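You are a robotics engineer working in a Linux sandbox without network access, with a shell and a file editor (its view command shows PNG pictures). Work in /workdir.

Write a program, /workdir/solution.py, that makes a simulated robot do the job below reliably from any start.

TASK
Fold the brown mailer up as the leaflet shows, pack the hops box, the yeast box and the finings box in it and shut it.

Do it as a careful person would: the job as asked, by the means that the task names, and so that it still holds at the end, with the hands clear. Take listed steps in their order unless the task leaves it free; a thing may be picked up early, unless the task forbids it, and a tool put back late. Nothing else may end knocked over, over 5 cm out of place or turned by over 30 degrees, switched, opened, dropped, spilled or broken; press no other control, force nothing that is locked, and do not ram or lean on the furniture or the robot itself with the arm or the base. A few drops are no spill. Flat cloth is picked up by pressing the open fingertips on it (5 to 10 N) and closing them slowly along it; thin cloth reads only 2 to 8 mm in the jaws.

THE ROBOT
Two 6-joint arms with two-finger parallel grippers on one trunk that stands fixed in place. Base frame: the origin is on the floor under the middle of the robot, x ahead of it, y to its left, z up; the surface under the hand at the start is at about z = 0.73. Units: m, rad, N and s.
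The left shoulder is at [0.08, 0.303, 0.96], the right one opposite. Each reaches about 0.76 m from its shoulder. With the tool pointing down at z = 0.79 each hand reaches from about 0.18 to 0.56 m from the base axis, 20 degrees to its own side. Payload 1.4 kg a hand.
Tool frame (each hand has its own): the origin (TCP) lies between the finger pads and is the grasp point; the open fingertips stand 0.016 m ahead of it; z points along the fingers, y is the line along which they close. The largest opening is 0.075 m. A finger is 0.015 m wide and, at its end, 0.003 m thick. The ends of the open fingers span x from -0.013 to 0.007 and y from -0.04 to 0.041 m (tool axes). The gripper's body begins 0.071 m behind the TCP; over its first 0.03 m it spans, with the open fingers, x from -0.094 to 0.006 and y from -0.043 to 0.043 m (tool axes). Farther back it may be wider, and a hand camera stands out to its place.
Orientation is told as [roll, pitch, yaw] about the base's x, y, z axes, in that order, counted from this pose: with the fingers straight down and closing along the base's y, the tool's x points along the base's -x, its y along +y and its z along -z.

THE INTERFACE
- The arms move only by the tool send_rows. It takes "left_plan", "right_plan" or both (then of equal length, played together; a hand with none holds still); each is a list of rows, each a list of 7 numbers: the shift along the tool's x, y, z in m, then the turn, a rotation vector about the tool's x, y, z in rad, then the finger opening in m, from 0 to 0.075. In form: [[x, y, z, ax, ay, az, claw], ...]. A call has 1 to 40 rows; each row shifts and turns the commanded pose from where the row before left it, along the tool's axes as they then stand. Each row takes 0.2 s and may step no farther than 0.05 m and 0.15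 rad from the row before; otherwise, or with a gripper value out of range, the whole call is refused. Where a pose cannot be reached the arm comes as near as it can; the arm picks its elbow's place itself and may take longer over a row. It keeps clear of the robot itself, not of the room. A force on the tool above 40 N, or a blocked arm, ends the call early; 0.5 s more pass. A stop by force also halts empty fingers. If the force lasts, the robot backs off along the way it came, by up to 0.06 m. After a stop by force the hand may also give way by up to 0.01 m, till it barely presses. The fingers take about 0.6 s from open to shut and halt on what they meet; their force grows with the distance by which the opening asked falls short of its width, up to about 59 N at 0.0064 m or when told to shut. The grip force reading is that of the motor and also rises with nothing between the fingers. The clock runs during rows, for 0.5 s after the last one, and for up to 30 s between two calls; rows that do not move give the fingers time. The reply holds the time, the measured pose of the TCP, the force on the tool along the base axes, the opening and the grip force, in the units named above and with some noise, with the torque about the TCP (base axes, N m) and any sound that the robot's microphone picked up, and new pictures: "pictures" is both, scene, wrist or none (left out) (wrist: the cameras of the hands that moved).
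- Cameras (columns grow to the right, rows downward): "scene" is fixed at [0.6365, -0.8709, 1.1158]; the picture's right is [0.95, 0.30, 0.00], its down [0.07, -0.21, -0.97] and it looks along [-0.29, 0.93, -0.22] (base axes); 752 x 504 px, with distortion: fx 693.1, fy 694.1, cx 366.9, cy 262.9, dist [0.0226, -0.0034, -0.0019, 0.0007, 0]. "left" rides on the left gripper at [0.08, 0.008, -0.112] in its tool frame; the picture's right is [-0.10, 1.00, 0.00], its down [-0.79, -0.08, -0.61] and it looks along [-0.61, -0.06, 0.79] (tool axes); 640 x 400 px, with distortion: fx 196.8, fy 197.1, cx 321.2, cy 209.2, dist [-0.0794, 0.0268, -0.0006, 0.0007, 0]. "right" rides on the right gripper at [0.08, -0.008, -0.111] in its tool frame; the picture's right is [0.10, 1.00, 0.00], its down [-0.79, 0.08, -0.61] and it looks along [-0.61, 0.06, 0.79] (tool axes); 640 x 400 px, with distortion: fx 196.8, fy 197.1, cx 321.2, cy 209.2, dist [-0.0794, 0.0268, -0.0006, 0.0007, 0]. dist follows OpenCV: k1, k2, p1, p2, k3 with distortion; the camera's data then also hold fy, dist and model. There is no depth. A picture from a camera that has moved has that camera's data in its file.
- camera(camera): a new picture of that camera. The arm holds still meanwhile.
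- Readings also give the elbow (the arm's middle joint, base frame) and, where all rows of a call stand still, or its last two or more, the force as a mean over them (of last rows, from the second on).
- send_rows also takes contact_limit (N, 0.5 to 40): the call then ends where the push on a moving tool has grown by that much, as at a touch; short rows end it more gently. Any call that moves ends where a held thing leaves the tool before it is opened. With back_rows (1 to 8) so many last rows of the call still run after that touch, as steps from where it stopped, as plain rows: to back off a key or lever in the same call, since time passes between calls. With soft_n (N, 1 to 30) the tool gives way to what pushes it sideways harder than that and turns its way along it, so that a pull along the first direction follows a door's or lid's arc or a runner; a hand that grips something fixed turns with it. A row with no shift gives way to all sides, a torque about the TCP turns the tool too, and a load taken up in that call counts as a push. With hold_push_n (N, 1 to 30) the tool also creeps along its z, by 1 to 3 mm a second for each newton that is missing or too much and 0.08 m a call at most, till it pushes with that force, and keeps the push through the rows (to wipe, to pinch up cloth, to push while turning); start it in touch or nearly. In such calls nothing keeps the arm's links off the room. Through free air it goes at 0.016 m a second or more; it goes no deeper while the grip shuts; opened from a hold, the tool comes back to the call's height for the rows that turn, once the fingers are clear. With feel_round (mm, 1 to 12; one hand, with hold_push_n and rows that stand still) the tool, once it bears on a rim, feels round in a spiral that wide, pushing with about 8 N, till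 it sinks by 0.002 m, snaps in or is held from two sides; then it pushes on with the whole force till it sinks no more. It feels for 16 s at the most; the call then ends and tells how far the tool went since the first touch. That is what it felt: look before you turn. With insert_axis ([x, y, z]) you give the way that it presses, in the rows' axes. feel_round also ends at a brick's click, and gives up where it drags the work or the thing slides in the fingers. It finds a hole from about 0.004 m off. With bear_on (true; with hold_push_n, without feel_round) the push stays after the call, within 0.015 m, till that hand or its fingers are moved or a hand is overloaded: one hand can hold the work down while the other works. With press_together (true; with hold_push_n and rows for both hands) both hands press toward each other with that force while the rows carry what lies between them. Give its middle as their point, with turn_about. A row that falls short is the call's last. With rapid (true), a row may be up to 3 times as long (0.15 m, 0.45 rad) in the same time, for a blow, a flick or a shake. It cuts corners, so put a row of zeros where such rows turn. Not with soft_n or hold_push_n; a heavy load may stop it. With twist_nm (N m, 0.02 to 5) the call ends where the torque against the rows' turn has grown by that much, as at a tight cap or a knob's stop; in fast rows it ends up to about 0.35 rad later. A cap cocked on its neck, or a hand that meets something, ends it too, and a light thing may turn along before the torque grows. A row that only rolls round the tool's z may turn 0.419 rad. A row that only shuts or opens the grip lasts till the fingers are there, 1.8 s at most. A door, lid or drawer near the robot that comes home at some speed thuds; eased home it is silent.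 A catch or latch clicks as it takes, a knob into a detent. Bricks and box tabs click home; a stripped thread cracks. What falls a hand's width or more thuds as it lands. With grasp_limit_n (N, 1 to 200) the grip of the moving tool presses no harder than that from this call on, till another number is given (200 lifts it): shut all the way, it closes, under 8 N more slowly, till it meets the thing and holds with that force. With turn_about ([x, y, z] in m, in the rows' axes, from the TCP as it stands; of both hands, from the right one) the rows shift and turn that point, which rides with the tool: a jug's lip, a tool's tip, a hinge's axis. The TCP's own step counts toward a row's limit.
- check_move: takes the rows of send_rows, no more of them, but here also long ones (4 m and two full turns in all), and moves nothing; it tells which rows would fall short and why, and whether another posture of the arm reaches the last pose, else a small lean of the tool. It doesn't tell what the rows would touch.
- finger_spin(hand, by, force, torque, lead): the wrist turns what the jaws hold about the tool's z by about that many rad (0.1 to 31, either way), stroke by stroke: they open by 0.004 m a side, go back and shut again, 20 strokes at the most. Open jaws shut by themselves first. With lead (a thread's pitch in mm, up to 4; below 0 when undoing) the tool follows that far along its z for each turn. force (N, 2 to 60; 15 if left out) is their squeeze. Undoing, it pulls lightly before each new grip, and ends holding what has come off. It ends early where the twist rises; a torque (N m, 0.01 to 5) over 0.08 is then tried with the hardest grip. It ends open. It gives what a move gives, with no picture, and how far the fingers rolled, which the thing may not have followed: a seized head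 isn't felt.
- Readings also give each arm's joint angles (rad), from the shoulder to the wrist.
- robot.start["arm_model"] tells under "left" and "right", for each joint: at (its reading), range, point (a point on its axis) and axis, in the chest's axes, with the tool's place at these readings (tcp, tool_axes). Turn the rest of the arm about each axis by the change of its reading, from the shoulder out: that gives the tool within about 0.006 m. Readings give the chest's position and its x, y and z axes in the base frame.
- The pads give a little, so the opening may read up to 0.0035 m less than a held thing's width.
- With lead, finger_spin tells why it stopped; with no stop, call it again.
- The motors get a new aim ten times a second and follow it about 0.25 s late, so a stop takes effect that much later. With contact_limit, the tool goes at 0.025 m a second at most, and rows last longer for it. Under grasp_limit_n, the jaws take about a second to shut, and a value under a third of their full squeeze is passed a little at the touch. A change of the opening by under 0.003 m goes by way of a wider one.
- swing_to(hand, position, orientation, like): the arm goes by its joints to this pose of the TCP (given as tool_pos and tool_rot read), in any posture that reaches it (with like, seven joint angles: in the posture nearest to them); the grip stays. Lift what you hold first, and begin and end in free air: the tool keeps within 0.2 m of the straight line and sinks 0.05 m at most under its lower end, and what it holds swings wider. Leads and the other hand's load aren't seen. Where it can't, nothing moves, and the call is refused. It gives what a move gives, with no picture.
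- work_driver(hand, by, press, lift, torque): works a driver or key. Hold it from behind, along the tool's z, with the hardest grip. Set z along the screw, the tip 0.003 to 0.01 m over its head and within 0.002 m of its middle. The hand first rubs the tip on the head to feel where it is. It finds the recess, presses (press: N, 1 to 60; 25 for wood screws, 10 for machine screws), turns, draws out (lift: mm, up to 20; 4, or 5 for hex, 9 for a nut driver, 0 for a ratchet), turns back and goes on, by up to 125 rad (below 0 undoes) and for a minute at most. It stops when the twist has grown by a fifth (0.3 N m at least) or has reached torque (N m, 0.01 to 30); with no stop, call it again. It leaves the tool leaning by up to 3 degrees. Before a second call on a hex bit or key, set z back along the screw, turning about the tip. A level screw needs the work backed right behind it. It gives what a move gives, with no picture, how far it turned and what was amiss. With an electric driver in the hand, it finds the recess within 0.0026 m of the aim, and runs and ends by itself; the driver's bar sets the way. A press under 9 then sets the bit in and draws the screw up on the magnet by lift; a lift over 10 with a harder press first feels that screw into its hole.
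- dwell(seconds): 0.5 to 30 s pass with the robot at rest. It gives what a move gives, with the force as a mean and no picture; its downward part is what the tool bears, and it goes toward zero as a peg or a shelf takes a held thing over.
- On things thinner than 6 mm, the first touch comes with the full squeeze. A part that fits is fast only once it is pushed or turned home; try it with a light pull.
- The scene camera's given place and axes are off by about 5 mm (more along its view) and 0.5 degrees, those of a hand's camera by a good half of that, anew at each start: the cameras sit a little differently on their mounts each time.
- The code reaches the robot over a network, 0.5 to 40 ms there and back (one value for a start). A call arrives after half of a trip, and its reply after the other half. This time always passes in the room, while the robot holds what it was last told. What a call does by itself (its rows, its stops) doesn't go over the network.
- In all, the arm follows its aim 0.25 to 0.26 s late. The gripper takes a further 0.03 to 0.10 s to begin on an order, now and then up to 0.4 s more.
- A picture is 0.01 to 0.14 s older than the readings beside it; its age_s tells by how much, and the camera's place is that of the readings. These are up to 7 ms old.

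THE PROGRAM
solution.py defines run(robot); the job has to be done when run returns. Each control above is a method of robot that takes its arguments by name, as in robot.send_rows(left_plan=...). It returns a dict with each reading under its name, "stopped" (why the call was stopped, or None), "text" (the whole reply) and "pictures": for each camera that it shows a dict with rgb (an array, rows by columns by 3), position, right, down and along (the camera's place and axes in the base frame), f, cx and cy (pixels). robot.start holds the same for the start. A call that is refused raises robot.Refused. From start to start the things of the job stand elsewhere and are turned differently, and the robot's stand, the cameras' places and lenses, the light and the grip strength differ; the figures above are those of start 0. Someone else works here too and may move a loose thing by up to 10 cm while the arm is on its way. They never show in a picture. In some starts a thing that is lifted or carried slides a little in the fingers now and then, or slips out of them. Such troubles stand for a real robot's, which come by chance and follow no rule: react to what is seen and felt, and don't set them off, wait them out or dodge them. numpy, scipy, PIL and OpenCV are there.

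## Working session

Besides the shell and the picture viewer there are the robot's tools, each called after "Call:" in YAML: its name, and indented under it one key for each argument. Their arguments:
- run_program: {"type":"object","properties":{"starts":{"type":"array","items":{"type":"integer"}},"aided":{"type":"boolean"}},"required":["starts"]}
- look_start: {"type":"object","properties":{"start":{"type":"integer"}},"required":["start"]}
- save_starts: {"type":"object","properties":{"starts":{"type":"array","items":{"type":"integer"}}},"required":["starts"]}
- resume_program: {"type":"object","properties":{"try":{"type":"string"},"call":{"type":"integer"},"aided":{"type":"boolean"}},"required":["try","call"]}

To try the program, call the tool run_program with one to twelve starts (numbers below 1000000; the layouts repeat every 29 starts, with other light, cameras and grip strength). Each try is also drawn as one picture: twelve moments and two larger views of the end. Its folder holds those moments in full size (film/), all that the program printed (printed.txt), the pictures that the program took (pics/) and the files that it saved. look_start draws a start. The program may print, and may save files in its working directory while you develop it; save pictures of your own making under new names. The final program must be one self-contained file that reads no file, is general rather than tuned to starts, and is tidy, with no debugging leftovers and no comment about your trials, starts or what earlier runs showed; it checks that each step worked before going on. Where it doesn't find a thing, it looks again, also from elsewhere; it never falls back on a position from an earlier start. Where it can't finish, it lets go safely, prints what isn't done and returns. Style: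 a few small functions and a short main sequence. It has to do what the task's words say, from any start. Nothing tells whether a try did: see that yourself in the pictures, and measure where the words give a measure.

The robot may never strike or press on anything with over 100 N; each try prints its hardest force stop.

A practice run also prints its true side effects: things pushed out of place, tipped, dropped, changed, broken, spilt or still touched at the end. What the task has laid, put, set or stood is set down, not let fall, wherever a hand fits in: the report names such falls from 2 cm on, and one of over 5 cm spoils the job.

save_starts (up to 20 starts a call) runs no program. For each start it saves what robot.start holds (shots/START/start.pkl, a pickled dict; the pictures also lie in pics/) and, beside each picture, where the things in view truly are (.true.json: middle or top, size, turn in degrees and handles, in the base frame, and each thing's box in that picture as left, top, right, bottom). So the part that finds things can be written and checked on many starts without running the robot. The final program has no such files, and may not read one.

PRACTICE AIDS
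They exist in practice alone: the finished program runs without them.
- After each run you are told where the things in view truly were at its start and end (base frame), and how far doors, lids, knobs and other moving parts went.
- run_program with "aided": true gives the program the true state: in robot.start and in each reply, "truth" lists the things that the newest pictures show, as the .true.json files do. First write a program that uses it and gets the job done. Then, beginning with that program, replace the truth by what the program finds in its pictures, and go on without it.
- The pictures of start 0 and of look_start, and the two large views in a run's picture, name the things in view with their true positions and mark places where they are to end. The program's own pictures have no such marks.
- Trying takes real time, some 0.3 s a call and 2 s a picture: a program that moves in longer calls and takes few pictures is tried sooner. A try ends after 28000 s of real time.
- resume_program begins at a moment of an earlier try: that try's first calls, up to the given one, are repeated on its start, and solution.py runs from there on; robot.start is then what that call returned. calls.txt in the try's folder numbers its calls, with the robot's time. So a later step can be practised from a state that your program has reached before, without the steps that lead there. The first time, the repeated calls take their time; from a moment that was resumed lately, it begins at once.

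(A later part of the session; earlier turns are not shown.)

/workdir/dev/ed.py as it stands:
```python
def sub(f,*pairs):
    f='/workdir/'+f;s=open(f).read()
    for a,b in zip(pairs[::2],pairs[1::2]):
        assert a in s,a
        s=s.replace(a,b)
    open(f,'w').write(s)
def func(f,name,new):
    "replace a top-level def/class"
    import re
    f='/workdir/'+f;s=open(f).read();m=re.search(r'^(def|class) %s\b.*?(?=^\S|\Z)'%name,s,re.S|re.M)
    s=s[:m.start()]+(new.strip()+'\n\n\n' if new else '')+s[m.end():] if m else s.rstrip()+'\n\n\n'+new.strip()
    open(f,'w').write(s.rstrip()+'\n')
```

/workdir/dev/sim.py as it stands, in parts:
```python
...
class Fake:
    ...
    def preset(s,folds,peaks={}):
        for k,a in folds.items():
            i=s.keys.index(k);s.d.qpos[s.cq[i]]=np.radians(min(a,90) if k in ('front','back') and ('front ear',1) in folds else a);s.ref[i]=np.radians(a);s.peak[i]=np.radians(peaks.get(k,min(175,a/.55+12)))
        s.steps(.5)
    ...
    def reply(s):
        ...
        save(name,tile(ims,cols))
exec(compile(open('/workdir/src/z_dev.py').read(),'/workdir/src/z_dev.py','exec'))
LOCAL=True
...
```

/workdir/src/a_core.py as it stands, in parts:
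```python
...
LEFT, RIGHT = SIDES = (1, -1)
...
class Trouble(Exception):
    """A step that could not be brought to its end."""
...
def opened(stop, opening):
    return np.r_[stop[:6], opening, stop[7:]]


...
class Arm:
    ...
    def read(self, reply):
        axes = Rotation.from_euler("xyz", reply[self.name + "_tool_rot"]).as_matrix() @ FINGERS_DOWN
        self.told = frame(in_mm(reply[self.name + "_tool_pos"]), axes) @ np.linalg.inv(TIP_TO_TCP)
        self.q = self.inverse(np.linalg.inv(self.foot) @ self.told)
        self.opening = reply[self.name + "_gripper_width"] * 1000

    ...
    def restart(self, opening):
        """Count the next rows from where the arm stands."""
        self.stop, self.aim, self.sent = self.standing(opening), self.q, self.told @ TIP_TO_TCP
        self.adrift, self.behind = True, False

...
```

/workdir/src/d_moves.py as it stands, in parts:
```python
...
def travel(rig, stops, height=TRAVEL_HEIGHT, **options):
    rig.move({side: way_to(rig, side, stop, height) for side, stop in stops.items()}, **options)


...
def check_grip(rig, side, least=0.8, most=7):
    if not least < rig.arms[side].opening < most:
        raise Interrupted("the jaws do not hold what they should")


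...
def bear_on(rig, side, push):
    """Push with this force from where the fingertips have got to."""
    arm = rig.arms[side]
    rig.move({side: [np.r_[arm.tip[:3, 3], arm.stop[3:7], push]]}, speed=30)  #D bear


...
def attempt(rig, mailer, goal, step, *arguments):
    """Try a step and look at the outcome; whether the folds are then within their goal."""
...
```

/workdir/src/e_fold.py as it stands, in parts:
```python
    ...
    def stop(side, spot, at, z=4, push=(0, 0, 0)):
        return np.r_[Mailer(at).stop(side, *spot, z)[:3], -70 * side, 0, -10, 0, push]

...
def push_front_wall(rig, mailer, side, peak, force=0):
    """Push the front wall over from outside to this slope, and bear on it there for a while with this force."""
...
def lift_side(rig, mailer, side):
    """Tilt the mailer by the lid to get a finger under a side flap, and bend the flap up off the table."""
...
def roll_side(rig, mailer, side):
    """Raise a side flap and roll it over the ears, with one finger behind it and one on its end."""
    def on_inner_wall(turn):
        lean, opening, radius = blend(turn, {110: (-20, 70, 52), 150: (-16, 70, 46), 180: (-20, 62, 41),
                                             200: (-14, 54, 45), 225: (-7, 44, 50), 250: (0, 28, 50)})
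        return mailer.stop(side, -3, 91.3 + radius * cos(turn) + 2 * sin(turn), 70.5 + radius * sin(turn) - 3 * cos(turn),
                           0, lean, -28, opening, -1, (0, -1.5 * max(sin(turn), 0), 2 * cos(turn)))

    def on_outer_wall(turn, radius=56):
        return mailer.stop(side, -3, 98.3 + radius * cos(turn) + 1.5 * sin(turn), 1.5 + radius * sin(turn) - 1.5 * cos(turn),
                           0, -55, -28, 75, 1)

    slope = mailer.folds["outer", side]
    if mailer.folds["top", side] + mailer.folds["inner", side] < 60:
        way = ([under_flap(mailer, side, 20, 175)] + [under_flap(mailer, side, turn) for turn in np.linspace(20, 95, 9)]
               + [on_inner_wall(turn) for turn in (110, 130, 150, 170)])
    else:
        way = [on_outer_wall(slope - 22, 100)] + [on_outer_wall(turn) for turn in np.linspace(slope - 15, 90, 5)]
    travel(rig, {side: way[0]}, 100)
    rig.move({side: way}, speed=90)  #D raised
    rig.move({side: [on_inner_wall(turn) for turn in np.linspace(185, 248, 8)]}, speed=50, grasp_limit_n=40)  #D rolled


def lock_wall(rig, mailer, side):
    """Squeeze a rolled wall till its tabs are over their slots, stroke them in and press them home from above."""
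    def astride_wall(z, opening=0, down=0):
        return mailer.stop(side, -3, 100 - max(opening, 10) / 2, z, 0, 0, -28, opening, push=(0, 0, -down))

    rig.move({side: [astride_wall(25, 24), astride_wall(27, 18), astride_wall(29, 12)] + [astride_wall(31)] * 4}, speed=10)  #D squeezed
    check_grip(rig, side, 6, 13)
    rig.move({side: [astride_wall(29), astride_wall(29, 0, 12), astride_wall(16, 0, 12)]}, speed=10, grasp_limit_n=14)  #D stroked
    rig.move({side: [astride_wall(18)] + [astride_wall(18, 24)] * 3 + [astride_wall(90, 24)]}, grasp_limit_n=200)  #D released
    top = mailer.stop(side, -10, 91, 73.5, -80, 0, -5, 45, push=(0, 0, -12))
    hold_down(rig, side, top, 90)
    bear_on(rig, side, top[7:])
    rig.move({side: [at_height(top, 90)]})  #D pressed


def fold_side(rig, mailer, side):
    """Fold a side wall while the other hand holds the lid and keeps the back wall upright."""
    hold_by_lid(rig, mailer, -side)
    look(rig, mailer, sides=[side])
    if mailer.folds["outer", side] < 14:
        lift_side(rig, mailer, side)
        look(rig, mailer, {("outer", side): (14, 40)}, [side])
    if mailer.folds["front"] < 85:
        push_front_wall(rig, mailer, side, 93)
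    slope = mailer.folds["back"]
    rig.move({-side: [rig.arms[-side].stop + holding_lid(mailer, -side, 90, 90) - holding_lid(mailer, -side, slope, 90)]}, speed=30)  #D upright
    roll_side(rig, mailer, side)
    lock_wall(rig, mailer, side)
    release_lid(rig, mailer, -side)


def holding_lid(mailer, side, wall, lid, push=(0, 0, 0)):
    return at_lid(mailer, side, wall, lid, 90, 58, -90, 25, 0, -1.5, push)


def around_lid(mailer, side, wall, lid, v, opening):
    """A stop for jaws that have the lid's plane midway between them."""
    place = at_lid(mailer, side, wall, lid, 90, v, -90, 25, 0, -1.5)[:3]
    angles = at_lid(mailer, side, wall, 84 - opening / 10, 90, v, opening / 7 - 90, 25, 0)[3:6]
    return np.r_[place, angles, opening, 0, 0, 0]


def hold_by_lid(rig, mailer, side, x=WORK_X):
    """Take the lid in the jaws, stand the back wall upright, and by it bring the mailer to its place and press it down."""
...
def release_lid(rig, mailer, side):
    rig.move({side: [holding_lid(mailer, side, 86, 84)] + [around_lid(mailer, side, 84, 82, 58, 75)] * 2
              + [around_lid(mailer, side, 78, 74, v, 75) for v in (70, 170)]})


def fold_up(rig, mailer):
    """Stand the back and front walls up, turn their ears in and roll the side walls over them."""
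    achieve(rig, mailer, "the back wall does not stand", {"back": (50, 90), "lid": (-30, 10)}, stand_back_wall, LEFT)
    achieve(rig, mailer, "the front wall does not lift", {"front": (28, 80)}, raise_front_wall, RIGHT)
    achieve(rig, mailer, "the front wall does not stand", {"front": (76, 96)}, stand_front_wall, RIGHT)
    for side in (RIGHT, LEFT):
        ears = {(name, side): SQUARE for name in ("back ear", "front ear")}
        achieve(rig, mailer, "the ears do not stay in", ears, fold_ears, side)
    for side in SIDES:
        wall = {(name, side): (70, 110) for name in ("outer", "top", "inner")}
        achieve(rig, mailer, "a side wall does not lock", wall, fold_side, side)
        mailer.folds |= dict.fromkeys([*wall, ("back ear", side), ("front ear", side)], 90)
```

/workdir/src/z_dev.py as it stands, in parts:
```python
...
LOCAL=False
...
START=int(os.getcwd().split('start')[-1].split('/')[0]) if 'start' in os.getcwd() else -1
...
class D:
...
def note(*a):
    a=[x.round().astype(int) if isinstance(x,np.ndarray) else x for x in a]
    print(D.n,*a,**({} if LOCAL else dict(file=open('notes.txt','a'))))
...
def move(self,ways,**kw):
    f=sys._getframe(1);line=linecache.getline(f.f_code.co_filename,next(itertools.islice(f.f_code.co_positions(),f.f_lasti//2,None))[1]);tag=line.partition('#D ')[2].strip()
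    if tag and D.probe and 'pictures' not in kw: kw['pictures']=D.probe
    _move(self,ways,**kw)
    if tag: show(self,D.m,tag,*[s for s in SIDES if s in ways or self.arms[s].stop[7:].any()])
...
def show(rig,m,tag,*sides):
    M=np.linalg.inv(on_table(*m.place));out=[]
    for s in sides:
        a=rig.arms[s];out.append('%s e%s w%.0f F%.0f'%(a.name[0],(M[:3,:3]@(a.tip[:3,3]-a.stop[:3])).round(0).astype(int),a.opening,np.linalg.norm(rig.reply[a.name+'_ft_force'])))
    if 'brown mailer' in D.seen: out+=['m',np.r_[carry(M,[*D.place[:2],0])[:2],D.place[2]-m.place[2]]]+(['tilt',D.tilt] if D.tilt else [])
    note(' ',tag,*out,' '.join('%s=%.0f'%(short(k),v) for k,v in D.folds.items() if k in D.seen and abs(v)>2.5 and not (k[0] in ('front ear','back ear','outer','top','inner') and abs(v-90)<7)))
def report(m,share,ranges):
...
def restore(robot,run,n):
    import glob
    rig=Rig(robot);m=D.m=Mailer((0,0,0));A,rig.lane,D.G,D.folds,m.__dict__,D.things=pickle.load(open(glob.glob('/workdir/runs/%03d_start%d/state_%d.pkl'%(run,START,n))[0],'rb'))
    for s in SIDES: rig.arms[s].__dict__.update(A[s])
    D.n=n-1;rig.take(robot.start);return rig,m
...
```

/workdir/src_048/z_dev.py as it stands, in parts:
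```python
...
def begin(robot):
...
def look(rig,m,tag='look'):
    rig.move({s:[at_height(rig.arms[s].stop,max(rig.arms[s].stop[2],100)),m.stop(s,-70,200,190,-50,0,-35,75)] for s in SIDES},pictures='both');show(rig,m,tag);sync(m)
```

```bash
cd /workdir; cat dev/ed.py; python - <<'E'
import re
p='src/e_fold.py';s=open(p).read()
old=s[s.index("    rig.move({side: [astride_wall(29), astride_wall(29, 0, 12)"):s.index("    top = mailer.stop(side, -10, 91")]
new='''    rig.move({side: [astride_wall(29)] * 3}, speed=10, grasp_limit_n=10)  #D eased
    for force in (8, 14, 14):
        bear_on(rig, side, (0, 0, -force))
    rig.move({side: [astride_wall(26)] + [astride_wall(26, 24)] * 3 + [astride_wall(90, 24)]}, grasp_limit_n=200)  #D released
'''
s=s.replace(old,new);open(p,'w').write(s)
p='src/z_dev.py';s=open(p).read()
s=s.replace("'%s e%s w%.0f F%.0f'%(","'%s e%s w%.0f F%.0f g%.0f'%(").replace("np.linalg.norm(rig.reply[a.name+'_ft_force'])))","np.linalg.norm(rig.reply[a.name+'_ft_force']),rig.reply[a.name+'_finger_force']))")
open(p,'w').write(s)
E
./mk x22
```

```text
def sub(f,*pairs):
    f='/workdir/'+f;s=open(f).read()
    for a,b in zip(pairs[::2],pairs[1::2]):
        assert a in s,a
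        s=s.replace(a,b)
    open(f,'w').write(s)
def func(f,name,new):
    "replace a top-level def/class"
    import re
    f='/workdir/'+f;s=open(f).read();m=re.search(r'^(def|class) %s\b.*?(?=^\S|\Z)'%name,s,re.S|re.M)
    s=s[:m.start()]+(new.strip()+'\n\n\n' if new else '')+s[m.end():] if m else s.rstrip()+'\n\n\n'+new.strip()
    open(f,'w').write(s.rstrip()+'\n')
```

Call:
resume_program:
  try: "051_start14"
  call: 115
  aided: true

```text
start 14: the program ran to its end; ended at 478 s after 32 calls; force stops 0; side effects: none; picture: runs/056_start14/film.png
truly, at the start (base frame, m): brown mailer middle [0.316, -0.143, 0.731], turned -107.0 degrees; hops box middle [0.542, 0.056, 0.738], turned 16.0 degrees; brown mailer inside top [0.32, -0.144, 0.733], turned -107.0 degrees; yeast box middle [0.487, -0.42, 0.738], turned 142.0 degrees; finings box middle [0.612, -0.379, 0.738], turned -79.0 degrees; brown mailer left front ear middle [0.262, 0.002, 0.731], turned to -0.0 degrees (shut 90.0, open 0.0); brown mailer left outer wall middle [0.356, -0.016, 0.731], turned to 0.0 degrees (shut 90.0, open 0.0); brown mailer front wall middle [0.225, -0.114, 0.731], turned to 0.0 degrees (shut 90.0, open 0.0); brown mailer left wall top middle [0.367, 0.02, 0.731], turned to 0.0 degrees (shut 90.0, open 0.0); brown mailer left inner wall middle [0.378, 0.056, 0.731], turned to 0.0 degrees (shut 90.0, open 0.0); brown mailer right outer wall middle [0.277, -0.27, 0.731], turned to 0.0 degrees (shut 90.0, open 0.0); brown mailer right wall top middle [0.266, -0.306, 0.731], turned to 0.0 degrees (shut 90.0, open 0.0); brown mailer left back ear middle [0.443, -0.054, 0.731], turned to 0.0 degrees (shut 90.0, open 0.0); brown mailer right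 inner wall middle [0.255, -0.342, 0.731], turned to 0.0 degrees (shut 90.0, open 0.0); brown mailer right back ear middle [0.371, -0.288, 0.731], turned to 0.0 degrees (shut 90.0, open 0.0); brown mailer right front ear middle [0.19, -0.232, 0.731], turned to -0.0 degrees (shut 90.0, open 0.0)
truly, at the end (base frame, m): brown mailer middle [0.301, -0.156, 0.731], turned -67.0 degrees; hops box middle [0.663, 0.203, 0.738], turned -9.0 degrees; brown mailer inside top [0.305, -0.155, 0.733], turned -67.0 degrees; yeast box middle [0.487, -0.42, 0.738], turned 142.0 degrees; finings box middle [0.612, -0.379, 0.738], turned -79.0 degrees; brown mailer tuck flap middle [0.34, -0.14, 0.946], turned to -0.7 degrees (shut 90.0, open 0.0); brown mailer right lid wing middle [0.402, -0.236, 0.858], turned to 1.3 degrees (shut 90.0, open 0.0); brown mailer lid middle [0.358, -0.132, 0.858], turned to 24.5 degrees (shut 90.0, open 0.0); brown mailer right front ear middle [0.304, -0.257, 0.767], turned to 93.0 degrees (shut 90.0, open 0.0); brown mailer right back ear middle [0.376, -0.228, 0.77], turned to 89.8 degrees (shut 90.0, open 0.0); brown mailer front wall middle [0.242, -0.182, 0.766], turned to 85.9 degrees (shut 90.0, open 0.0); brown mailer back wall middle [0.364, -0.129, 0.765], turned to 78.2 degrees (shut 90.0, open 0.0); brown mailer right outer wall middle [0.353, -0.279, 0.732], turned to 0.1 degrees (shut 90.0, open 0.0); brown mailer left lid wing middle [0.32, -0.027, 0.859], turned to -13.9 degrees (shut 90.0, open 0.0); brown mailer left inner wall middle [0.258, -0.055, 0.802], turned to 61.5 degrees (shut 90.0, open 0.0); brown mailer right wall top middle [0.368, -0.314, 0.732], turned to -0.0 degrees (shut 90.0, open 0.0)
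truly, parts that move: brown mailer left front ear turns from 90 (shut) to 0 (open) degrees: -0 at the start, -0 to 94.7 on the way, 90 at the end; brown mailer left outer wall turns from 90 (shut) to 0 (open) degrees: 0 at the start, 0 to 90.4 on the way, 49.4 at the end; brown mailer front wall turns from 90 (shut) to 0 (open) degrees: 0 at the start, 0 to 89.3 on the way, 85.9 at the end; brown mailer left wall top turns from 90 (shut) to 0 (open) degrees: 0 at the start, -0.3 to 99.3 on the way, 50 at the end; brown mailer left inner wall turns from 90 (shut) to 0 (open) degrees: 0 at the start, 0 to 109.8 on the way, 61.5 at the end; brown mailer right outer wall turns from 90 (shut) to 0 (open) degrees: 0 at the start, 0 to 8 on the way, 0.1 at the end; brown mailer right wall top turns from 90 (shut) to 0 (open) degrees: 0 at the start, -0.2 to 0 on the way, -0 at the end; brown mailer left back ear turns from 90 (shut) to 0 (open) degrees: 0 at the start, 0 to 90 on the way, 86.7 at the end
```

```bash
cd /workdir; cat runs/056*/notes.txt; cat runs/056*/printed.txt | tail -5
```

```text
118   lid held r e[-6 -2 -3] w2 F11 g56 m [-17  -1  -1] FR=83 BA=82 LI=5
120 look t415 0.78 [349 -31   0] BA 80 LI 7 FR 84
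126 look t431 0.77 [358 -28   0] err [-1 -2  0] BA 85 LI 4 FR 83 lo 30
129   stood l e[ 3 -2  1] w0 F5 g43 r e[-3  0 -2] w2 F6 g57 m [1 2 0] FR=86 BA=86 lo=28
130   upright r e[-1  0 -1] w2 F7 g57 m [1 2 0] FR=86 BA=88 lo=28
132   raised l e[-4  1 -2] w64 F5 g0 r e[-1  0 -2] w2 F6 g57 m [0 1 1] FR=86 BA=88 lt=76 li=12
133   rolled l e[1 0 1] w30 F7 g2 r e[-1  0 -2] w2 F6 g57 m [0 0 1] FR=87 BA=88 lt=99 li=57
134   squeezed l e[-1 -1 -2] w9 F7 g39 r e[-2 -1 -2] w2 F6 g57 m [-2  0  0] tilt 1 FR=86 BA=88 lt=70 li=110
135   eased l e[-1  0 -1] w9 F5 g39 r e[-2 -1 -2] w2 F5 g57 m [-2  0  0] tilt 1 FR=86 BA=88 lt=70 li=110
136   bear l e[-1  1 -2] w9 F11 g39 r e[-2 -1 -2] w2 F6 g57 m [-2  0  0] FR=86 BA=88 lt=70 li=110
137   bear l e[-1  1 -1] w9 F20 g39 r e[-2 -1 -2] w2 F7 g57 m [-2  0  0] FR=86 BA=88 lt=70 li=110
138   bear l e[ 0  1 -1] w9 F25 g39 r e[-2 -1 -2] w2 F5 g57 m [-2  0  0] FR=86 BA=88 lt=70 li=110
139   released l e[ 4 -2  0] w24 F4 g0 r e[-2 -1 -2] w2 F7 g57 m [-8 -1  0] FR=86 BA=83 LI=5 lo=56 lt=50 li=62
143   bear l e[ 7  7 -5] w45 F7 g2 r e[-22 -26 -32] w2 F8 g57 m [-79 -28  -1] tilt 34 BA=63 LI=52 lo=50 lt=50 li=62 lw=-17
144   pressed l e[ 5 38  4] w46 F27 g6 r e[-25 -28 -29] w3 F20 g56 m [-83 -30   0] tilt 27 BA=63 LI=45 TU=-3 lo=50 lt=50 li=62 lw=-7
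147 look t478 0.70 [ 287 -160   23] BA 80 LI -1 FR 83 lo 48 lt 32 li 80
```

```bash
cd /workdir; for r in 052 053 054; do echo == $r; cat runs/$r*/notes.txt | sed 's/ r e\[[^]]*\] w2 F[0-9]*//; s/ m \[[^]]*\]//' | tail -n +6 | cut -c1-130; done; grep -n "def roll_side" -A28 src_048/e_fold.py | tail -14
```

```text
== 052
132   raised l e[-5  3 -2] w69 F5 FR=86 BA=87 lt=77 li=11
133   flat l e[-4  2 -4] w31 F7 FR=87 BA=87 lfe=99 li=13
134   # stopped in row 3 (left hand): the held thing left the tool; the commanded pose is now the measured one
135   # stopped in row 13 (left hand): the force on the tool passed its limit at 45 N (the readings are from after the stop); the 
135 interrupted fold_side
140 look t467 0.75 [356 -29  -1] BA 77 LI 0 FR 87 lo 50 lt -8 li 94
== 053
132   raised l e[-4  2 -2] w64 F5 FR=86 BA=88 lt=76 li=12
133   rolled l e[ 1 -3  3] w24 F13 FR=86 BA=88 li=72
134   down l e[ 0 -4  3] w23 F25 FR=86 BA=88 li=78
135   down l e[-1 -4  2] w22 F27 FR=86 BA=88 li=80
136   down l e[-4 -2 -2] w22 F30 FR=86 BA=88 li=82
137   down l e[ -7   2 -12] w9 F11 FR=86 BA=88 lt=70 li=111
141 look t470 0.77 [361 -35   1] BA 86 LI -0 FR 87 lo 90 lt 129 li 49
== 054
132   raised l e[-3  2 -2] w64 F5 FR=86 BA=87 lt=76 li=12
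133   rolled l e[ 1 -1  1] w30 F7 FR=86 BA=87 lt=99 li=58
134   squeezed l e[-1 -1 -2] w9 F6 tilt 1 FR=86 BA=87 lt=70 li=110
135   bear l e[-2  0 -2] w9 F10 FR=86 BA=87 lt=70 li=110
136   bear l e[-1  1 -2] w9 F24 FR=86 BA=87 lt=70 li=110
137   bear l e[-3  3 -4] w9 F26 FR=86 BA=87 lt=70 li=110
138   released l e[ 4 -4  2] w30 F3 FR=86 lt=69 li=110
142   pressed l e[ 0 -1 -1] w0 F4 FR=86 BA=87 lt=69 li=109
145 look t473 0.79 [361 -34   1] BA 86 LI -0 FR 87 lo 91 lt 62 li 123
182-
183-    hold = rig.arms[-side].stop
184-    travel(rig, {side: mailer.stop(side, -3, 262, 20, 0, -52, -25)}, 100)
185-    rig.move({-side: [at_lid(mailer, -side, 88, 80, 95, 83, -90, 16, 0, -1.5)]}, speed=60, pictures="both")
186-    show(rig, mailer, "tilted", -side)
187-    rig.move({side: [under_flap(16, 0)]}, speed=80)
188-    rig.move({side: [under_flap(26), under_flap(32)], -side: [at_height(hold, hold[2]), hold]}, speed=60, pictures="both")
189-    show(rig, mailer, "under", -side)
190-    rig.move({side: [under_flap(turn) for turn in np.linspace(40, 95, 8)]}, speed=100)
191-    rig.move({side: [on_inner_wall(turn) for turn in (110, 130, 150, 170, *np.linspace(185, 265, 10))] + [on_wall(17)] * 5},
192-             speed=50, pictures="both", grasp_limit_n=25)
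193-    show(rig, mailer, "pinch", side)
194-    rig.move({side: [on_wall(17, 0, 16)]}, pictures="both")
195-    show(rig, mailer, "down %s" % rig.reply[SIDE_NAME[side] + "_ft_force"], side)
```

```bash
cd /workdir; sed -n '130,137p' runs/056*/calls.txt | cut -c1-150; ls runs/056*/; cat > dev/x23.py <<'E'
def trial(robot):
    rig,m=restore(robot,56,126);side=LEFT;D.n=134
    for a in rig.arms.values(): a.restart(0)
    arm=rig.arms[side];w=arm.opening;note('w',w)
    def go(dz,opening,**kw):
        s=opened(arm.stop,opening);s[2]+=dz
        rig.move({side:[s]*(1 if dz else 3)},speed=10,**kw)  #D go
        note('   ',dz,round(opening,1),'w',arm.opening,'top',D.folds['top',side],rig.reply['left_ft_force'],rig.clicks)
    for short_by in (0.2,1.2):
        go(0,w-short_by)
        for k in range(3): go(-4,w-short_by)
        if rig.clicks: break
E
./mk x23
```

```text
130 440.7 s send_rows
131 446.5 s send_rows
132 452.0 s send_rows
133 454.4 s send_rows
134 457.1 s send_rows
135 458.4 s send_rows
136 459.4 s send_rows
137 460.1 s send_rows
calls.txt
film
film.png
log.pkl
notes.txt
pics
printed.txt
solution.py
state_120.pkl
state_126.pkl
state_147.pkl
```

Call:
resume_program:
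  try: "056_start14"
  call: 134
  aided: true

```text
start 14: the program ran to its end; ended at 467 s after 8 calls; force stops 0; side effects: refill box lid is still touched; refill box flap is still touched; refill box left side is still touched; refill box left inner is still touched; picture: runs/057_start14/film.png
truly, at the start (base frame, m): brown mailer middle [0.316, -0.143, 0.731], turned -107.0 degrees; hops box middle [0.542, 0.056, 0.738], turned 16.0 degrees; brown mailer inside top [0.32, -0.144, 0.733], turned -107.0 degrees; yeast box middle [0.487, -0.42, 0.738], turned 142.0 degrees; finings box middle [0.612, -0.379, 0.738], turned -79.0 degrees; brown mailer left front ear middle [0.262, 0.002, 0.731], turned to -0.0 degrees (shut 90.0, open 0.0); brown mailer left outer wall middle [0.356, -0.016, 0.731], turned to 0.0 degrees (shut 90.0, open 0.0); brown mailer front wall middle [0.225, -0.114, 0.731], turned to 0.0 degrees (shut 90.0, open 0.0); brown mailer left wall top middle [0.367, 0.02, 0.731], turned to 0.0 degrees (shut 90.0, open 0.0); brown mailer left inner wall middle [0.378, 0.056, 0.731], turned to 0.0 degrees (shut 90.0, open 0.0); brown mailer right outer wall middle [0.277, -0.27, 0.731], turned to 0.0 degrees (shut 90.0, open 0.0); brown mailer right wall top middle [0.266, -0.306, 0.731], turned to 0.0 degrees (shut 90.0, open 0.0); brown mailer left back ear middle [0.443, -0.054, 0.731], turned to 0.0 degrees (shut 90.0, open 0.0); brown mailer right inner wall middle [0.255, -0.342, 0.731], turned to 0.0 degrees (shut 90.0, open 0.0); brown mailer right back ear middle [0.371, -0.288, 0.731], turned to 0.0 degrees (shut 90.0, open 0.0); brown mailer right front ear middle [0.19, -0.232, 0.731], turned to -0.0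 degrees (shut 90.0, open 0.0)
truly, at the end (base frame, m): brown mailer middle [0.366, -0.023, 0.731], turned -90.0 degrees; hops box middle [0.663, 0.203, 0.738], turned -9.0 degrees; brown mailer inside top [0.37, -0.023, 0.733], turned -90.0 degrees; yeast box middle [0.487, -0.42, 0.738], turned 142.0 degrees; finings box middle [0.612, -0.379, 0.738], turned -79.0 degrees; brown mailer left outer wall middle [0.367, 0.075, 0.766], turned to 90.3 degrees (shut 90.0, open 0.0); brown mailer left inner wall middle [0.367, 0.069, 0.768], turned to 100.0 degrees (shut 90.0, open 0.0); brown mailer left front ear middle [0.331, 0.072, 0.766], turned to 90.0 degrees (shut 90.0, open 0.0); brown mailer left wall top middle [0.367, 0.072, 0.801], turned to 80.3 degrees (shut 90.0, open 0.0); brown mailer left back ear middle [0.403, 0.072, 0.766], turned to 90.0 degrees (shut 90.0, open 0.0); brown mailer right lid wing middle [0.432, -0.136, 0.861], turned to 0.0 degrees (shut 90.0, open 0.0); brown mailer lid middle [0.433, -0.023, 0.86], turned to 1.1 degrees (shut 90.0, open 0.0); brown mailer tuck flap middle [0.435, -0.023, 0.951], turned to 1.1 degrees (shut 90.0, open 0.0); brown mailer front wall middle [0.303, -0.022, 0.766], turned to 86.3 degrees (shut 90.0, open 0.0); brown mailer back wall middle [0.43, -0.023, 0.766], turned to 87.3 degrees (shut 90.0, open 0.0); brown mailer left lid wing middle [0.434, 0.09, 0.861], turned to 0.5 degrees (shut 90.0, open 0.0)
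truly, parts that move: brown mailer left front ear turns from 90 (shut) to 0 (open) degrees: -0 at the start, -0 to 94.7 on the way, 90 at the end; brown mailer left outer wall turns from 90 (shut) to 0 (open) degrees: 0 at the start, 0 to 90.4 on the way, 90.3 at the end; brown mailer front wall turns from 90 (shut) to 0 (open) degrees: 0 at the start, 0 to 89.3 on the way, 86.3 at the end; brown mailer left wall top turns from 90 (shut) to 0 (open) degrees: 0 at the start, -0.3 to 99.3 on the way, 80.3 at the end; brown mailer left inner wall turns from 90 (shut) to 0 (open) degrees: 0 at the start, 0 to 109.8 on the way, 100 at the end; brown mailer right outer wall turns from 90 (shut) to 0 (open) degrees: 0 at the start, 0 to 8 on the way, 0.9 at the end; brown mailer right wall top turns from 90 (shut) to 0 (open) degrees: 0 at the start, -0.2 to 0 on the way, -0.2 at the end; brown mailer left back ear turns from 90 (shut) to 0 (open) degrees: 0 at the start, 0 to 90 on the way, 90 at the end
```

```bash
cd /workdir; cat runs/057*/notes.txt | cut -c1-150; cat runs/057*/printed.txt | tail -5
```

```text
134 w 8.6
135   go l e[-1  2  1] w9 F5 g26 m [-5  1  0] tilt 1 FR=86 BA=87 lt=70 li=110
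135     0 8.4 w 9.0 top 70.2 [2.7, -3.4, 1.2] 0
136   go l e[-1  2  3] w9 F8 g26 m [-4  1  0] FR=86 BA=87 lt=70 li=110
136     -4 8.4 w 9.0 top 70.3 [-3.6, 3.7, 5.9] 0
137   go l e[0 3 6] w9 F19 g26 m [-4  1  0] FR=86 BA=87 lt=70 li=110
137     -4 8.4 w 9.0 top 70.5 [-6.2, 3.7, 17.3] 0
138   go l e[0 4 9] w9 F29 g27 m [-4  1  0] FR=86 BA=87 lt=73 li=107
138     -4 8.4 w 9.0 top 73.4 [-8.7, 3.9, 26.9] 0
139   go l e[0 4 9] w9 F27 g27 m [-4  1  0] FR=86 BA=87 lt=75 li=106
139     0 7.4 w 9.0 top 74.6 [-7.9, 3.8, 25.7] 0
140   # heard: click, click
140   go l e[-1  5  9] w9 F31 g28 m [-4  1  0] FR=86 BA=87 lt=80 li=100
140     -4 7.4 w 9.0 top 80.0 [-9.4, 2.0, 29.6] 2
141   go l e[-1  5  9] w9 F34 g28 m [-4  1  0] FR=86 BA=87 lt=80 li=100
141     -4 7.4 w 9.4 top 80.1 [-10.5, 4.2, 32.2] 2
142   go l e[ 0  5 10] w9 F33 g29 m [-4  1  0] FR=86 BA=87 lt=80 li=100
142     -4 7.4 w 9.4 top 80.3 [-8.8, 3.4, 31.9] 2
```

```bash
cd /workdir; sed -i 's/for short_by in (0.2,1.2):/for short_by in (-1.4,):/; s/for k in range(3): go(-4/for k in range(4): go(-4/' dev/x23.py; ./mk x23
```

```text
(no output)
```

Call:
resume_program:
  try: "056_start14"
  call: 134
  aided: true

```text
start 14: the program ran to its end; ended at 464 s after 6 calls; force stops 0; side effects: refill box lid is still touched; refill box flap is still touched; refill box left side is still touched; refill box left inner is still touched; picture: runs/058_start14/film.png
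truly, at the start (base frame, m): brown mailer middle [0.316, -0.143, 0.731], turned -107.0 degrees; hops box middle [0.542, 0.056, 0.738], turned 16.0 degrees; brown mailer inside top [0.32, -0.144, 0.733], turned -107.0 degrees; yeast box middle [0.487, -0.42, 0.738], turned 142.0 degrees; finings box middle [0.612, -0.379, 0.738], turned -79.0 degrees; brown mailer left front ear middle [0.262, 0.002, 0.731], turned to -0.0 degrees (shut 90.0, open 0.0); brown mailer left outer wall middle [0.356, -0.016, 0.731], turned to 0.0 degrees (shut 90.0, open 0.0); brown mailer front wall middle [0.225, -0.114, 0.731], turned to 0.0 degrees (shut 90.0, open 0.0); brown mailer left wall top middle [0.367, 0.02, 0.731], turned to 0.0 degrees (shut 90.0, open 0.0); brown mailer left inner wall middle [0.378, 0.056, 0.731], turned to 0.0 degrees (shut 90.0, open 0.0); brown mailer right outer wall middle [0.277, -0.27, 0.731], turned to 0.0 degrees (shut 90.0, open 0.0); brown mailer right wall top middle [0.266, -0.306, 0.731], turned to 0.0 degrees (shut 90.0, open 0.0); brown mailer left back ear middle [0.443, -0.054, 0.731], turned to 0.0 degrees (shut 90.0, open 0.0); brown mailer right inner wall middle [0.255, -0.342, 0.731], turned to 0.0 degrees (shut 90.0, open 0.0); brown mailer right back ear middle [0.371, -0.288, 0.731], turned to 0.0 degrees (shut 90.0, open 0.0); brown mailer right front ear middle [0.19, -0.232, 0.731], turned to -0.0 degrees (shut 90.0, open 0.0)
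truly, at the end (base frame, m): brown mailer middle [0.368, -0.024, 0.731], turned -90.0 degrees; hops box middle [0.663, 0.203, 0.738], turned -9.0 degrees; yeast box middle [0.487, -0.42, 0.738], turned 142.0 degrees; finings box middle [0.612, -0.379, 0.738], turned -79.0 degrees; brown mailer left outer wall middle [0.367, 0.075, 0.766], turned to 89.7 degrees (shut 90.0, open 0.0); brown mailer left inner wall middle [0.367, 0.068, 0.768], turned to 100.8 degrees (shut 90.0, open 0.0); brown mailer left front ear middle [0.331, 0.071, 0.766], turned to 89.5 degrees (shut 90.0, open 0.0); brown mailer left back ear middle [0.403, 0.072, 0.766], turned to 89.6 degrees (shut 90.0, open 0.0); brown mailer left wall top middle [0.367, 0.071, 0.801], turned to 79.5 degrees (shut 90.0, open 0.0); brown mailer right lid wing middle [0.435, -0.136, 0.861], turned to 0.0 degrees (shut 90.0, open 0.0); brown mailer lid middle [0.434, -0.023, 0.86], turned to 1.5 degrees (shut 90.0, open 0.0); brown mailer tuck flap middle [0.435, -0.023, 0.951], turned to 1.1 degrees (shut 90.0, open 0.0); brown mailer front wall middle [0.304, -0.024, 0.766], turned to 86.3 degrees (shut 90.0, open 0.0); brown mailer back wall middle [0.431, -0.023, 0.766], turned to 87.3 degrees (shut 90.0, open 0.0); brown mailer left lid wing middle [0.433, 0.089, 0.861], turned to 0.5 degrees (shut 90.0, open 0.0); brown mailer right back ear middle [0.404, -0.118, 0.766], turned to 89.9 degrees (shut 90.0, open 0.0)
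truly, parts that move: brown mailer left front ear turns from 90 (shut) to 0 (open) degrees: -0 at the start, -0 to 90 on the way, 89.5 at the end; brown mailer left outer wall turns from 90 (shut) to 0 (open) degrees: 0 at the start, 0 to 90.3 on the way, 89.7 at the end; brown mailer front wall turns from 90 (shut) to 0 (open) degrees: 0 at the start, 0 to 86.3 on the way, 86.3 at the end; brown mailer left wall top turns from 90 (shut) to 0 (open) degrees: 0 at the start, 0 to 79.5 on the way, 79.5 at the end; brown mailer left inner wall turns from 90 (shut) to 0 (open) degrees: 0 at the start, 0 to 110.3 on the way, 100.8 at the end; brown mailer right outer wall turns from 90 (shut) to 0 (open) degrees: 0 at the start, 0 to 0 on the way, 0 at the end; brown mailer right wall top turns from 90 (shut) to 0 (open) degrees: 0 at the start, 0 to 0 on the way, 0 at the end; brown mailer left back ear turns from 90 (shut) to 0 (open) degrees: 0 at the start, 0 to 90 on the way, 89.6 at the end
```

```bash
cd /workdir; cat runs/058*/notes.txt | cut -c1-150; cat runs/058*/printed.txt | tail -5
```

```text
134 w 8.6
135   go l e[0 1 2] w10 F3 g5 m [-2  0  0] FR=86 BA=88 lt=69 li=110
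135     0 10.0 w 10.1 top 69.2 [-1.9, 1.8, -1.1] 0
136   go l e[-1  2  4] w10 F9 g5 m [-2  0  0] FR=86 BA=87 lt=69 li=110
136     -4 10.0 w 10.1 top 69.1 [-1.6, 1.3, 8.9] 0
137   go l e[1 2 4] w10 F9 g6 m [-2  0  0] FR=86 BA=87 lt=69 li=110
137     -4 10.0 w 10.1 top 68.6 [-1.9, 1.2, 8.9] 0
138   # stopped in row 2 (left hand): the held thing left the tool; the commanded pose is now the measured one
139   go l e[2 2 1] w10 F5 g3 m [-2  0  0] FR=86 BA=87 lt=78 li=102
139     -4 10.0 w 9.700000000000001 top 78.5 [-1.6, 0.8, 5.0] 0
140   go l e[1 1 1] w10 F5 g3 m [-2  0  0] FR=86 BA=87 lt=80 li=101
140     -4 10.0 w 9.700000000000001 top 79.5 [-0.5, 0.9, 4.8] 0
```

```bash
cd /workdir; python - <<'E'
p='src/e_fold.py';s=open(p).read()
old=s[s.index("    rig.move({side: [astride_wall(29)] * 3}, speed=10, grasp_limit_n=10)"):s.index("def fold_side")]
new='''    rig.move({side: [astride_wall(30, 10.5)] * 2}, speed=10)  #D eased
    rig.move({side: [astride_wall(22)]}, speed=6, grasp_limit_n=14)  #D stroked
    rig.move({side: [astride_wall(14)]}, speed=6)  #D stroked
    rig.move({side: [astride_wall(18, 30)] * 3 + [astride_wall(90, 30)]}, grasp_limit_n=200)  #D released


'''
s=s.replace(old,new);open(p,'w').write(s)
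E
cat > dev/x22.py <<'E'
def trial(robot):
    if LOCAL:
        fo=dict(front=OPT.get('fr',78),back=78,lid=OPT.get('li',-9))|{(k,h):OPT.get('ear',91) for h in SIDES for k in('front ear','back ear')}
        globals()['push_front_wall']=lambda *a:0
        robot.preset(fo,dict(front=138,back=135,lid=30));robot.start=robot.reply();rig,m=begin(robot);look(rig,m)
    else: rig,m=restore(robot,51,{14:115,17:140,21:123}[START])
    for side in SIDES[:1 if LOCAL else 2]:
        wall = {("outer",side):(84,96),("top",side):(40,140),("inner",side):(40,140)}
        if not attempt(rig,m,wall,fold_side,side): break
        m.folds |= dict.fromkeys([*wall, ("back ear", side), ("front ear", side)], 90)
E
sed -i 's/and abs(v-90)<7)))/and abs(v-90)<5)))/' src/z_dev.py; ./mk x22
```

```text
(no output)
```

Call:
resume_program:
  try: "051_start14"
  call: 115
  aided: true

```text
start 14: the program ran to its end; ended at 531 s after 47 calls; force stops 0; side effects: none; picture: runs/059_start14/film.png
truly, at the start (base frame, m): brown mailer middle [0.316, -0.143, 0.731], turned -107.0 degrees; hops box middle [0.542, 0.056, 0.738], turned 16.0 degrees; brown mailer inside top [0.32, -0.144, 0.733], turned -107.0 degrees; yeast box middle [0.487, -0.42, 0.738], turned 142.0 degrees; finings box middle [0.612, -0.379, 0.738], turned -79.0 degrees; brown mailer left front ear middle [0.262, 0.002, 0.731], turned to -0.0 degrees (shut 90.0, open 0.0); brown mailer left outer wall middle [0.356, -0.016, 0.731], turned to 0.0 degrees (shut 90.0, open 0.0); brown mailer front wall middle [0.225, -0.114, 0.731], turned to 0.0 degrees (shut 90.0, open 0.0); brown mailer left wall top middle [0.367, 0.02, 0.731], turned to 0.0 degrees (shut 90.0, open 0.0); brown mailer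 left inner wall middle [0.378, 0.056, 0.731], turned to 0.0 degrees (shut 90.0, open 0.0); brown mailer right outer wall middle [0.277, -0.27, 0.731], turned to 0.0 degrees (shut 90.0, open 0.0); brown mailer right wall top middle [0.266, -0.306, 0.731], turned to 0.0 degrees (shut 90.0, open 0.0); brown mailer left back ear middle [0.443, -0.054, 0.731], turned to 0.0 degrees (shut 90.0, open 0.0); brown mailer right inner wall middle [0.255, -0.342, 0.731], turned to 0.0 degrees (shut 90.0, open 0.0); brown mailer right back ear middle [0.371, -0.288, 0.731], turned to 0.0 degrees (shut 90.0, open 0.0); brown mailer right front ear middle [0.19, -0.232, 0.731], turned to -0.0 degrees (shut 90.0, open 0.0)
truly, at the end (base frame, m): brown mailer middle [0.378, -0.018, 0.731], turned -93.0 degrees; hops box middle [0.663, 0.203, 0.738], turned -9.0 degrees; brown mailer inside top [0.382, -0.018, 0.733], turned -93.0 degrees; yeast box middle [0.487, -0.42, 0.738], turned 142.0 degrees; finings box middle [0.612, -0.379, 0.738], turned -79.0 degrees; brown mailer right lid wing middle [0.44, -0.134, 0.861], turned to -0.1 degrees (shut 90.0, open 0.0); brown mailer left wall top middle [0.383, 0.077, 0.801], turned to 80.3 degrees (shut 90.0, open 0.0); brown mailer right wall top middle [0.373, -0.113, 0.801], turned to 81.0 degrees (shut 90.0, open 0.0); brown mailer left lid wing middle [0.452, 0.091, 0.861], turned to 0.4 degrees (shut 90.0, open 0.0); brown mailer left front ear middle [0.347, 0.079, 0.766], turned to 89.5 degrees (shut 90.0, open 0.0); brown mailer right front ear middle [0.337, -0.111, 0.766], turned to 89.5 degrees (shut 90.0, open 0.0); brown mailer left outer wall middle [0.383, 0.08, 0.766], turned to 89.7 degrees (shut 90.0, open 0.0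); brown mailer left inner wall middle [0.383, 0.073, 0.768], turned to 99.0 degrees (shut 90.0, open 0.0); brown mailer right outer wall middle [0.373, -0.116, 0.766], turned to 89.6 degrees (shut 90.0, open 0.0); brown mailer right inner wall middle [0.374, -0.109, 0.768], turned to 98.3 degrees (shut 90.0, open 0.0); brown mailer left back ear middle [0.418, 0.075, 0.765], turned to 89.5 degrees (shut 90.0, open 0.0)
truly, parts that move: brown mailer left front ear turns from 90 (shut) to 0 (open) degrees: -0 at the start, -0 to 94.7 on the way, 89.5 at the end; brown mailer left outer wall turns from 90 (shut) to 0 (open) degrees: 0 at the start, 0 to 90.4 on the way, 89.7 at the end; brown mailer front wall turns from 90 (shut) to 0 (open) degrees: 0 at the start, 0 to 89.3 on the way, 86.3 at the end; brown mailer left wall top turns from 90 (shut) to 0 (open) degrees: 0 at the start, -0.3 to 99.2 on the way, 80.3 at the end; brown mailer left inner wall turns from 90 (shut) to 0 (open) degrees: 0 at the start, 0 to 110.9 on the way, 99 at the end; brown mailer right outer wall turns from 90 (shut) to 0 (open) degrees: 0 at the start, 0 to 90.4 on the way, 89.6 at the end; brown mailer right wall top turns from 90 (shut) to 0 (open) degrees: 0 at the start, -0.2 to 98.8 on the way, 81 at the end; brown mailer left back ear turns from 90 (shut) to 0 (open) degrees: 0 at the start, 0 to 90.1 on the way, 89.5 at the end
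```

```bash
cd /workdir; cat > nt <<'E'
#!/bin/bash
cat /workdir/runs/$1*/notes.txt | sed 's/ [rl] e\[[^]]*\] w2 F[0-9]* g[0-9]*//; s/; the commanded pose is now the measured one//; s/(the readings are from after the stop)//; s/  */ /g' | cut -c1-${W:-150}
E
chmod +x nt; ./nt 059; cat runs/059*/printed.txt | tail -5
```

```text
118 lid held m [-17 -1 -1] FR=83 BA=81 LI=6
120 look t415 0.78 [347 -30 0] BA 80 LI 7 FR 83
126 look t431 0.76 [359 -28 0] err [ 0 -1 0] BA 85 LI 4 FR 83 lo 29
129 stood l e[0 0 0] w0 F3 g44 m [0 1 0] FR=86 BA=86 lo=27
130 upright m [0 1 0] FR=86 BA=87 lo=27
132 raised l e[-3 2 -2] w64 F5 g0 m [0 1 1] FR=86 BA=87 lt=76 li=12
133 rolled l e[1 0 1] w30 F7 g2 m [0 0 0] FR=86 BA=87 lt=99 li=57
134 squeezed l e[-1 0 -1] w9 F8 g37 m [-3 0 0] tilt 1 FR=86 BA=87 LI=3 lt=69 li=111
135 eased l e[-2 0 -1] w11 F0 g4 m [-3 0 0] FR=86 BA=87 lt=69 li=108
136 # heard: click, click
136 stroked l e[-1 1 3] w9 F19 g16 m [-3 0 0] FR=86 BA=87 lt=80 li=101
137 stroked l e[0 1 4] w9 F19 g15 m [-3 0 0] FR=86 BA=87 lt=80 li=101
138 released l e[ 5 -2 0] w30 F3 g0 m [-5 -1 1] tilt 4 FR=86 BA=89 LI=4 lt=80 li=99
141 look t470 0.76 [368 -36 -1] BA 87 LI 0 FR 86 lo 91 lt 70 li 114
144 lid held m [-7 -3 -1] tilt 1 FR=86 BA=89 lt=80 li=99
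145 look t484 0.78 [358 -31 0] err [0 1 0] BA 87 LI 3 FR 88
151 look t500 0.78 [364 -29 0] err [-1 2 0] BA 88 LI 1 FR 86 ro 27
152 upright m [ 1 -2 0] BA=89 lt=80 li=99
154 raised r e[-3 -3 -2] w65 F5 g0 m [ 0 -2 0] FR=86 lt=80 rt=75 ri=12
155 rolled r e[ 1 -2 0] w27 F6 g1 m [ 1 -2 0] FR=86 BA=89 lt=80 rt=99 ri=61
156 squeezed r e[-2 -2 -2] w9 F8 g39 m [-3 -2 0] tilt 1 FR=86 lt=80 rt=70 ri=111
157 eased r e[-3 -2 -1] w10 F2 g0 m [-3 -2 0] FR=86 lt=80 rt=69 ri=110
158 # heard: click, click
158 stroked r e[-2 -3 1] w9 F17 g14 m [-3 -2 0] FR=86 BA=88 lt=80 rt=80 ri=100
159 stroked r e[ 0 -3 2] w9 F17 g13 m [-3 -2 0] FR=86 BA=88 lt=80 rt=80 ri=100
160 released r e[ 1 -2 -1] w30 F3 g0 m [-8 -1 0] tilt 5 FR=86 LI=6 lt=80 rt=81 ri=98
162 look t530 0.75 [365 -22 -3] err [0 1 0] BA 85 LI 2 FR 87 ro 93(+3) rt 102(+21) ri 81(-17)
```

```bash
cd /workdir/dev; python - <<'E'
from ed import *
func('src/e_fold.py','lock_wall','''
def astride_wall(mailer, side, z, opening=0, inward=0):
    return mailer.stop(side, -3, 95 - inward, z, 0, 0, -28, opening)


def lock_wall(rig, mailer, side):
    """Squeeze a rolled wall till its tabs are over their slots, then stroke them home with a light grip."""
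    steps = [(25, 24, 7), (27, 18, 4), (29, 12, 1)] + [(31, 0, 0)] * 4
    rig.move({side: [astride_wall(mailer, side, *step) for step in steps]}, speed=10, grasp_limit_n=40)  #D squeezed
    check_grip(rig, side, 6, 13)
    rig.move({side: [astride_wall(mailer, side, 30, 10.5)] * 2})
    rig.move({side: [astride_wall(mailer, side, 16)]}, speed=6, grasp_limit_n=14)  #D stroked
    rig.move({side: [astride_wall(mailer, side, z, 30) for z in (20, 20, 20, 90)]}, grasp_limit_n=200)  #D released
''')
func('src/e_fold.py','fold_side','''
def fold_side(rig, mailer, side):
    """Fold a side wall while the other hand holds the lid and keeps the back wall upright."""
    hold_by_lid(rig, mailer, -side)
    look(rig, mailer, sides=[side])
    if mailer.folds["outer", side] < 14:
        lift_side(rig, mailer, side)
        look(rig, mailer, {("outer", side): (14, 40)}, [side])
    if mailer.folds["outer", side] < 80:
        if mailer.folds["front"] < 85:
            push_front_wall(rig, mailer, side, 93)
        lack = holding_lid(mailer, -side, 90, 90) - holding_lid(mailer, -side, mailer.folds["back"], 90)
        rig.move({-side: [rig.arms[-side].stop + lack]}, speed=30)  #D upright
        roll_side(rig, mailer, side)
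    else:
        travel(rig, {side: astride_wall(mailer, side, 25, 30)}, 100)
    lock_wall(rig, mailer, side)
    release_lid(rig, mailer, -side)


def build_side(rig, mailer, side):
    """Fold a side wall till it is seen to stand and its tabs are heard to click."""
    wall, clicks = {("outer", side): (82, 98), ("top", side): (30, 150), ("inner", side): (30, 150)}, rig.clicks
    if not any(attempt(rig, mailer, wall, fold_side, side) and rig.clicks > clicks for _ in range(4)):
        raise Trouble("a side wall does not lock")
    mailer.folds |= dict.fromkeys([*wall, ("back ear", side), ("front ear", side)], 90)
''')
s=open('/workdir/src/e_fold.py').read()
sub('src/e_fold.py',s[s.index("        wall = {(name, side): (70, 110)"):],"        build_side(rig, mailer, side)\n",", speed=50, grasp_limit_n=40)  #D rolled",", speed=50)  #D rolled")
E
cat > x22.py <<'E'
def trial(robot):
    if LOCAL:
        fo=dict(front=OPT.get('fr',78),back=78,lid=OPT.get('li',-9))|{(k,h):OPT.get('ear',91) for h in SIDES for k in('front ear','back ear')}
        globals()['push_front_wall']=lambda *a:0
        robot.preset(fo,dict(front=138,back=135,lid=30));robot.start=robot.reply();rig,m=begin(robot);look(rig,m)
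    else: rig,m=restore(robot,*eval(open('/workdir/dev/from.txt').read()))
    build_side(rig,m,LEFT)
E
echo 52,140 > from.txt; cd ..; ./mk x22
```

```text
(no output)
```

Call:
resume_program:
  try: "052_start14"
  call: 140
  aided: true

```text
start 14: the program ran to its end; ended at 502 s after 14 calls; force stops 1, the hardest at 45 N; side effects: none; picture: runs/060_start14/film.png
truly, at the start (base frame, m): brown mailer middle [0.316, -0.143, 0.731], turned -107.0 degrees; hops box middle [0.542, 0.056, 0.738], turned 16.0 degrees; brown mailer inside top [0.32, -0.144, 0.733], turned -107.0 degrees; yeast box middle [0.487, -0.42, 0.738], turned 142.0 degrees; finings box middle [0.612, -0.379, 0.738], turned -79.0 degrees; brown mailer left front ear middle [0.262, 0.002, 0.731], turned to -0.0 degrees (shut 90.0, open 0.0); brown mailer left outer wall middle [0.356, -0.016, 0.731], turned to 0.0 degrees (shut 90.0, open 0.0); brown mailer front wall middle [0.225, -0.114, 0.731], turned to 0.0 degrees (shut 90.0, open 0.0); brown mailer left wall top middle [0.367, 0.02, 0.731], turned to 0.0 degrees (shut 90.0, open 0.0); brown mailer left inner wall middle [0.378, 0.056, 0.731], turned to 0.0 degrees (shut 90.0, open 0.0); brown mailer right outer wall middle [0.277, -0.27, 0.731], turned to 0.0 degrees (shut 90.0, open 0.0); brown mailer right wall top middle [0.266, -0.306, 0.731], turned to 0.0 degrees (shut 90.0, open 0.0); brown mailer left back ear middle [0.443, -0.054, 0.731], turned to 0.0 degrees (shut 90.0, open 0.0); brown mailer right inner wall middle [0.255, -0.342, 0.731], turned to 0.0 degrees (shut 90.0, open 0.0); brown mailer right back ear middle [0.371, -0.288, 0.731], turned to 0.0 degrees (shut 90.0, open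 0.0); brown mailer right front ear middle [0.19, -0.232, 0.731], turned to -0.0 degrees (shut 90.0, open 0.0)
truly, at the end (base frame, m): brown mailer middle [0.361, -0.033, 0.731], turned -89.0 degrees; hops box middle [0.663, 0.203, 0.738], turned -9.0 degrees; brown mailer inside top [0.365, -0.033, 0.733], turned -89.0 degrees; yeast box middle [0.487, -0.42, 0.738], turned 142.0 degrees; finings box middle [0.612, -0.379, 0.738], turned -79.0 degrees; brown mailer left wall top middle [0.36, 0.062, 0.801], turned to 79.9 degrees (shut 90.0, open 0.0); brown mailer right lid wing middle [0.436, -0.145, 0.86], turned to -0.3 degrees (shut 90.0, open 0.0); brown mailer left lid wing middle [0.434, 0.08, 0.86], turned to 0.5 degrees (shut 90.0, open 0.0); brown mailer right front ear middle [0.326, -0.127, 0.767], turned to 93.0 degrees (shut 90.0, open 0.0); brown mailer left front ear middle [0.324, 0.062, 0.767], turned to 89.5 degrees (shut 90.0, open 0.0); brown mailer left outer wall middle [0.36, 0.065, 0.766], turned to 89.6 degrees (shut 90.0, open 0.0); brown mailer left inner wall middle [0.36, 0.058, 0.768], turned to 99.4 degrees (shut 90.0, open 0.0); brown mailer right inner wall middle [0.363, -0.241, 0.732], turned to 0.2 degrees (shut 90.0, open 0.0); brown mailer right wall top middle [0.363, -0.204, 0.732], turned to 0.2 degrees (shut 90.0, open 0.0); brown mailer right outer wall middle [0.362, -0.166, 0.732], turned to 0.1 degrees (shut 90.0, open 0.0); brown mailer right back ear middle [0.398, -0.128, 0.767], turned to 89.9 degrees (shut 90.0, open 0.0)
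truly, parts that move: brown mailer left front ear turns from 90 (shut) to 0 (open) degrees: -0 at the start, -0 to 98.9 on the way, 89.5 at the end; brown mailer left outer wall turns from 90 (shut) to 0 (open) degrees: 0 at the start, 0 to 90.4 on the way, 89.6 at the end; brown mailer front wall turns from 90 (shut) to 0 (open) degrees: 0 at the start, 0 to 89.4 on the way, 86 at the end; brown mailer left wall top turns from 90 (shut) to 0 (open) degrees: 0 at the start, -0.3 to 98 on the way, 79.9 at the end; brown mailer left inner wall turns from 90 (shut) to 0 (open) degrees: 0 at the start, 0 to 111 on the way, 99.4 at the end; brown mailer right outer wall turns from 90 (shut) to 0 (open) degrees: 0 at the start, 0 to 7.8 on the way, 0.1 at the end; brown mailer right wall top turns from 90 (shut) to 0 (open) degrees: 0 at the start, -0.2 to 0.2 on the way, 0.2 at the end; brown mailer left back ear turns from 90 (shut) to 0 (open) degrees: 0 at the start, 0 to 90.6 on the way, 89.5 at the end
```

```bash
cd /workdir; ./nt 060; cat runs/060*/printed.txt | tail -5
```

```text
143 lid held m [-16 -3 -1] FR=86 BA=83 LI=4 lt=54 li=31
144 look t476 0.75 [347 -33 -1] err [-1 -1 0] BA 81 LI 6(+3) FR 87
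145 upright m [1 1 0] FR=86 BA=86 lt=54 li=31
147 raised l e[ 1 3 -2] w75 F5 g0 m [1 1 0] FR=86 BA=86 lt=55 li=31
148 rolled l e[1 0 1] w29 F4 g1 m [-1 -1 0] FR=86 BA=86 lt=97 li=60
149 squeezed l e[-1 1 -2] w9 F8 g38 m [-2 0 0] FR=86 BA=86 lt=69 li=111
151 # heard: click, click
151 stroked l e[1 2 4] w9 F18 g14 m [-2 1 0] FR=86 BA=86 lt=80 li=100
152 released l e[ 4 -5 -1] w30 F3 g0 m [-2 1 0] FR=86 BA=86 lt=80 li=99
154 look t501 0.78 [347 -37 0] err [-1 1 0] BA 85 LI -1 FR 86 lo 92 lt 88(+8) li 95(-4)
```

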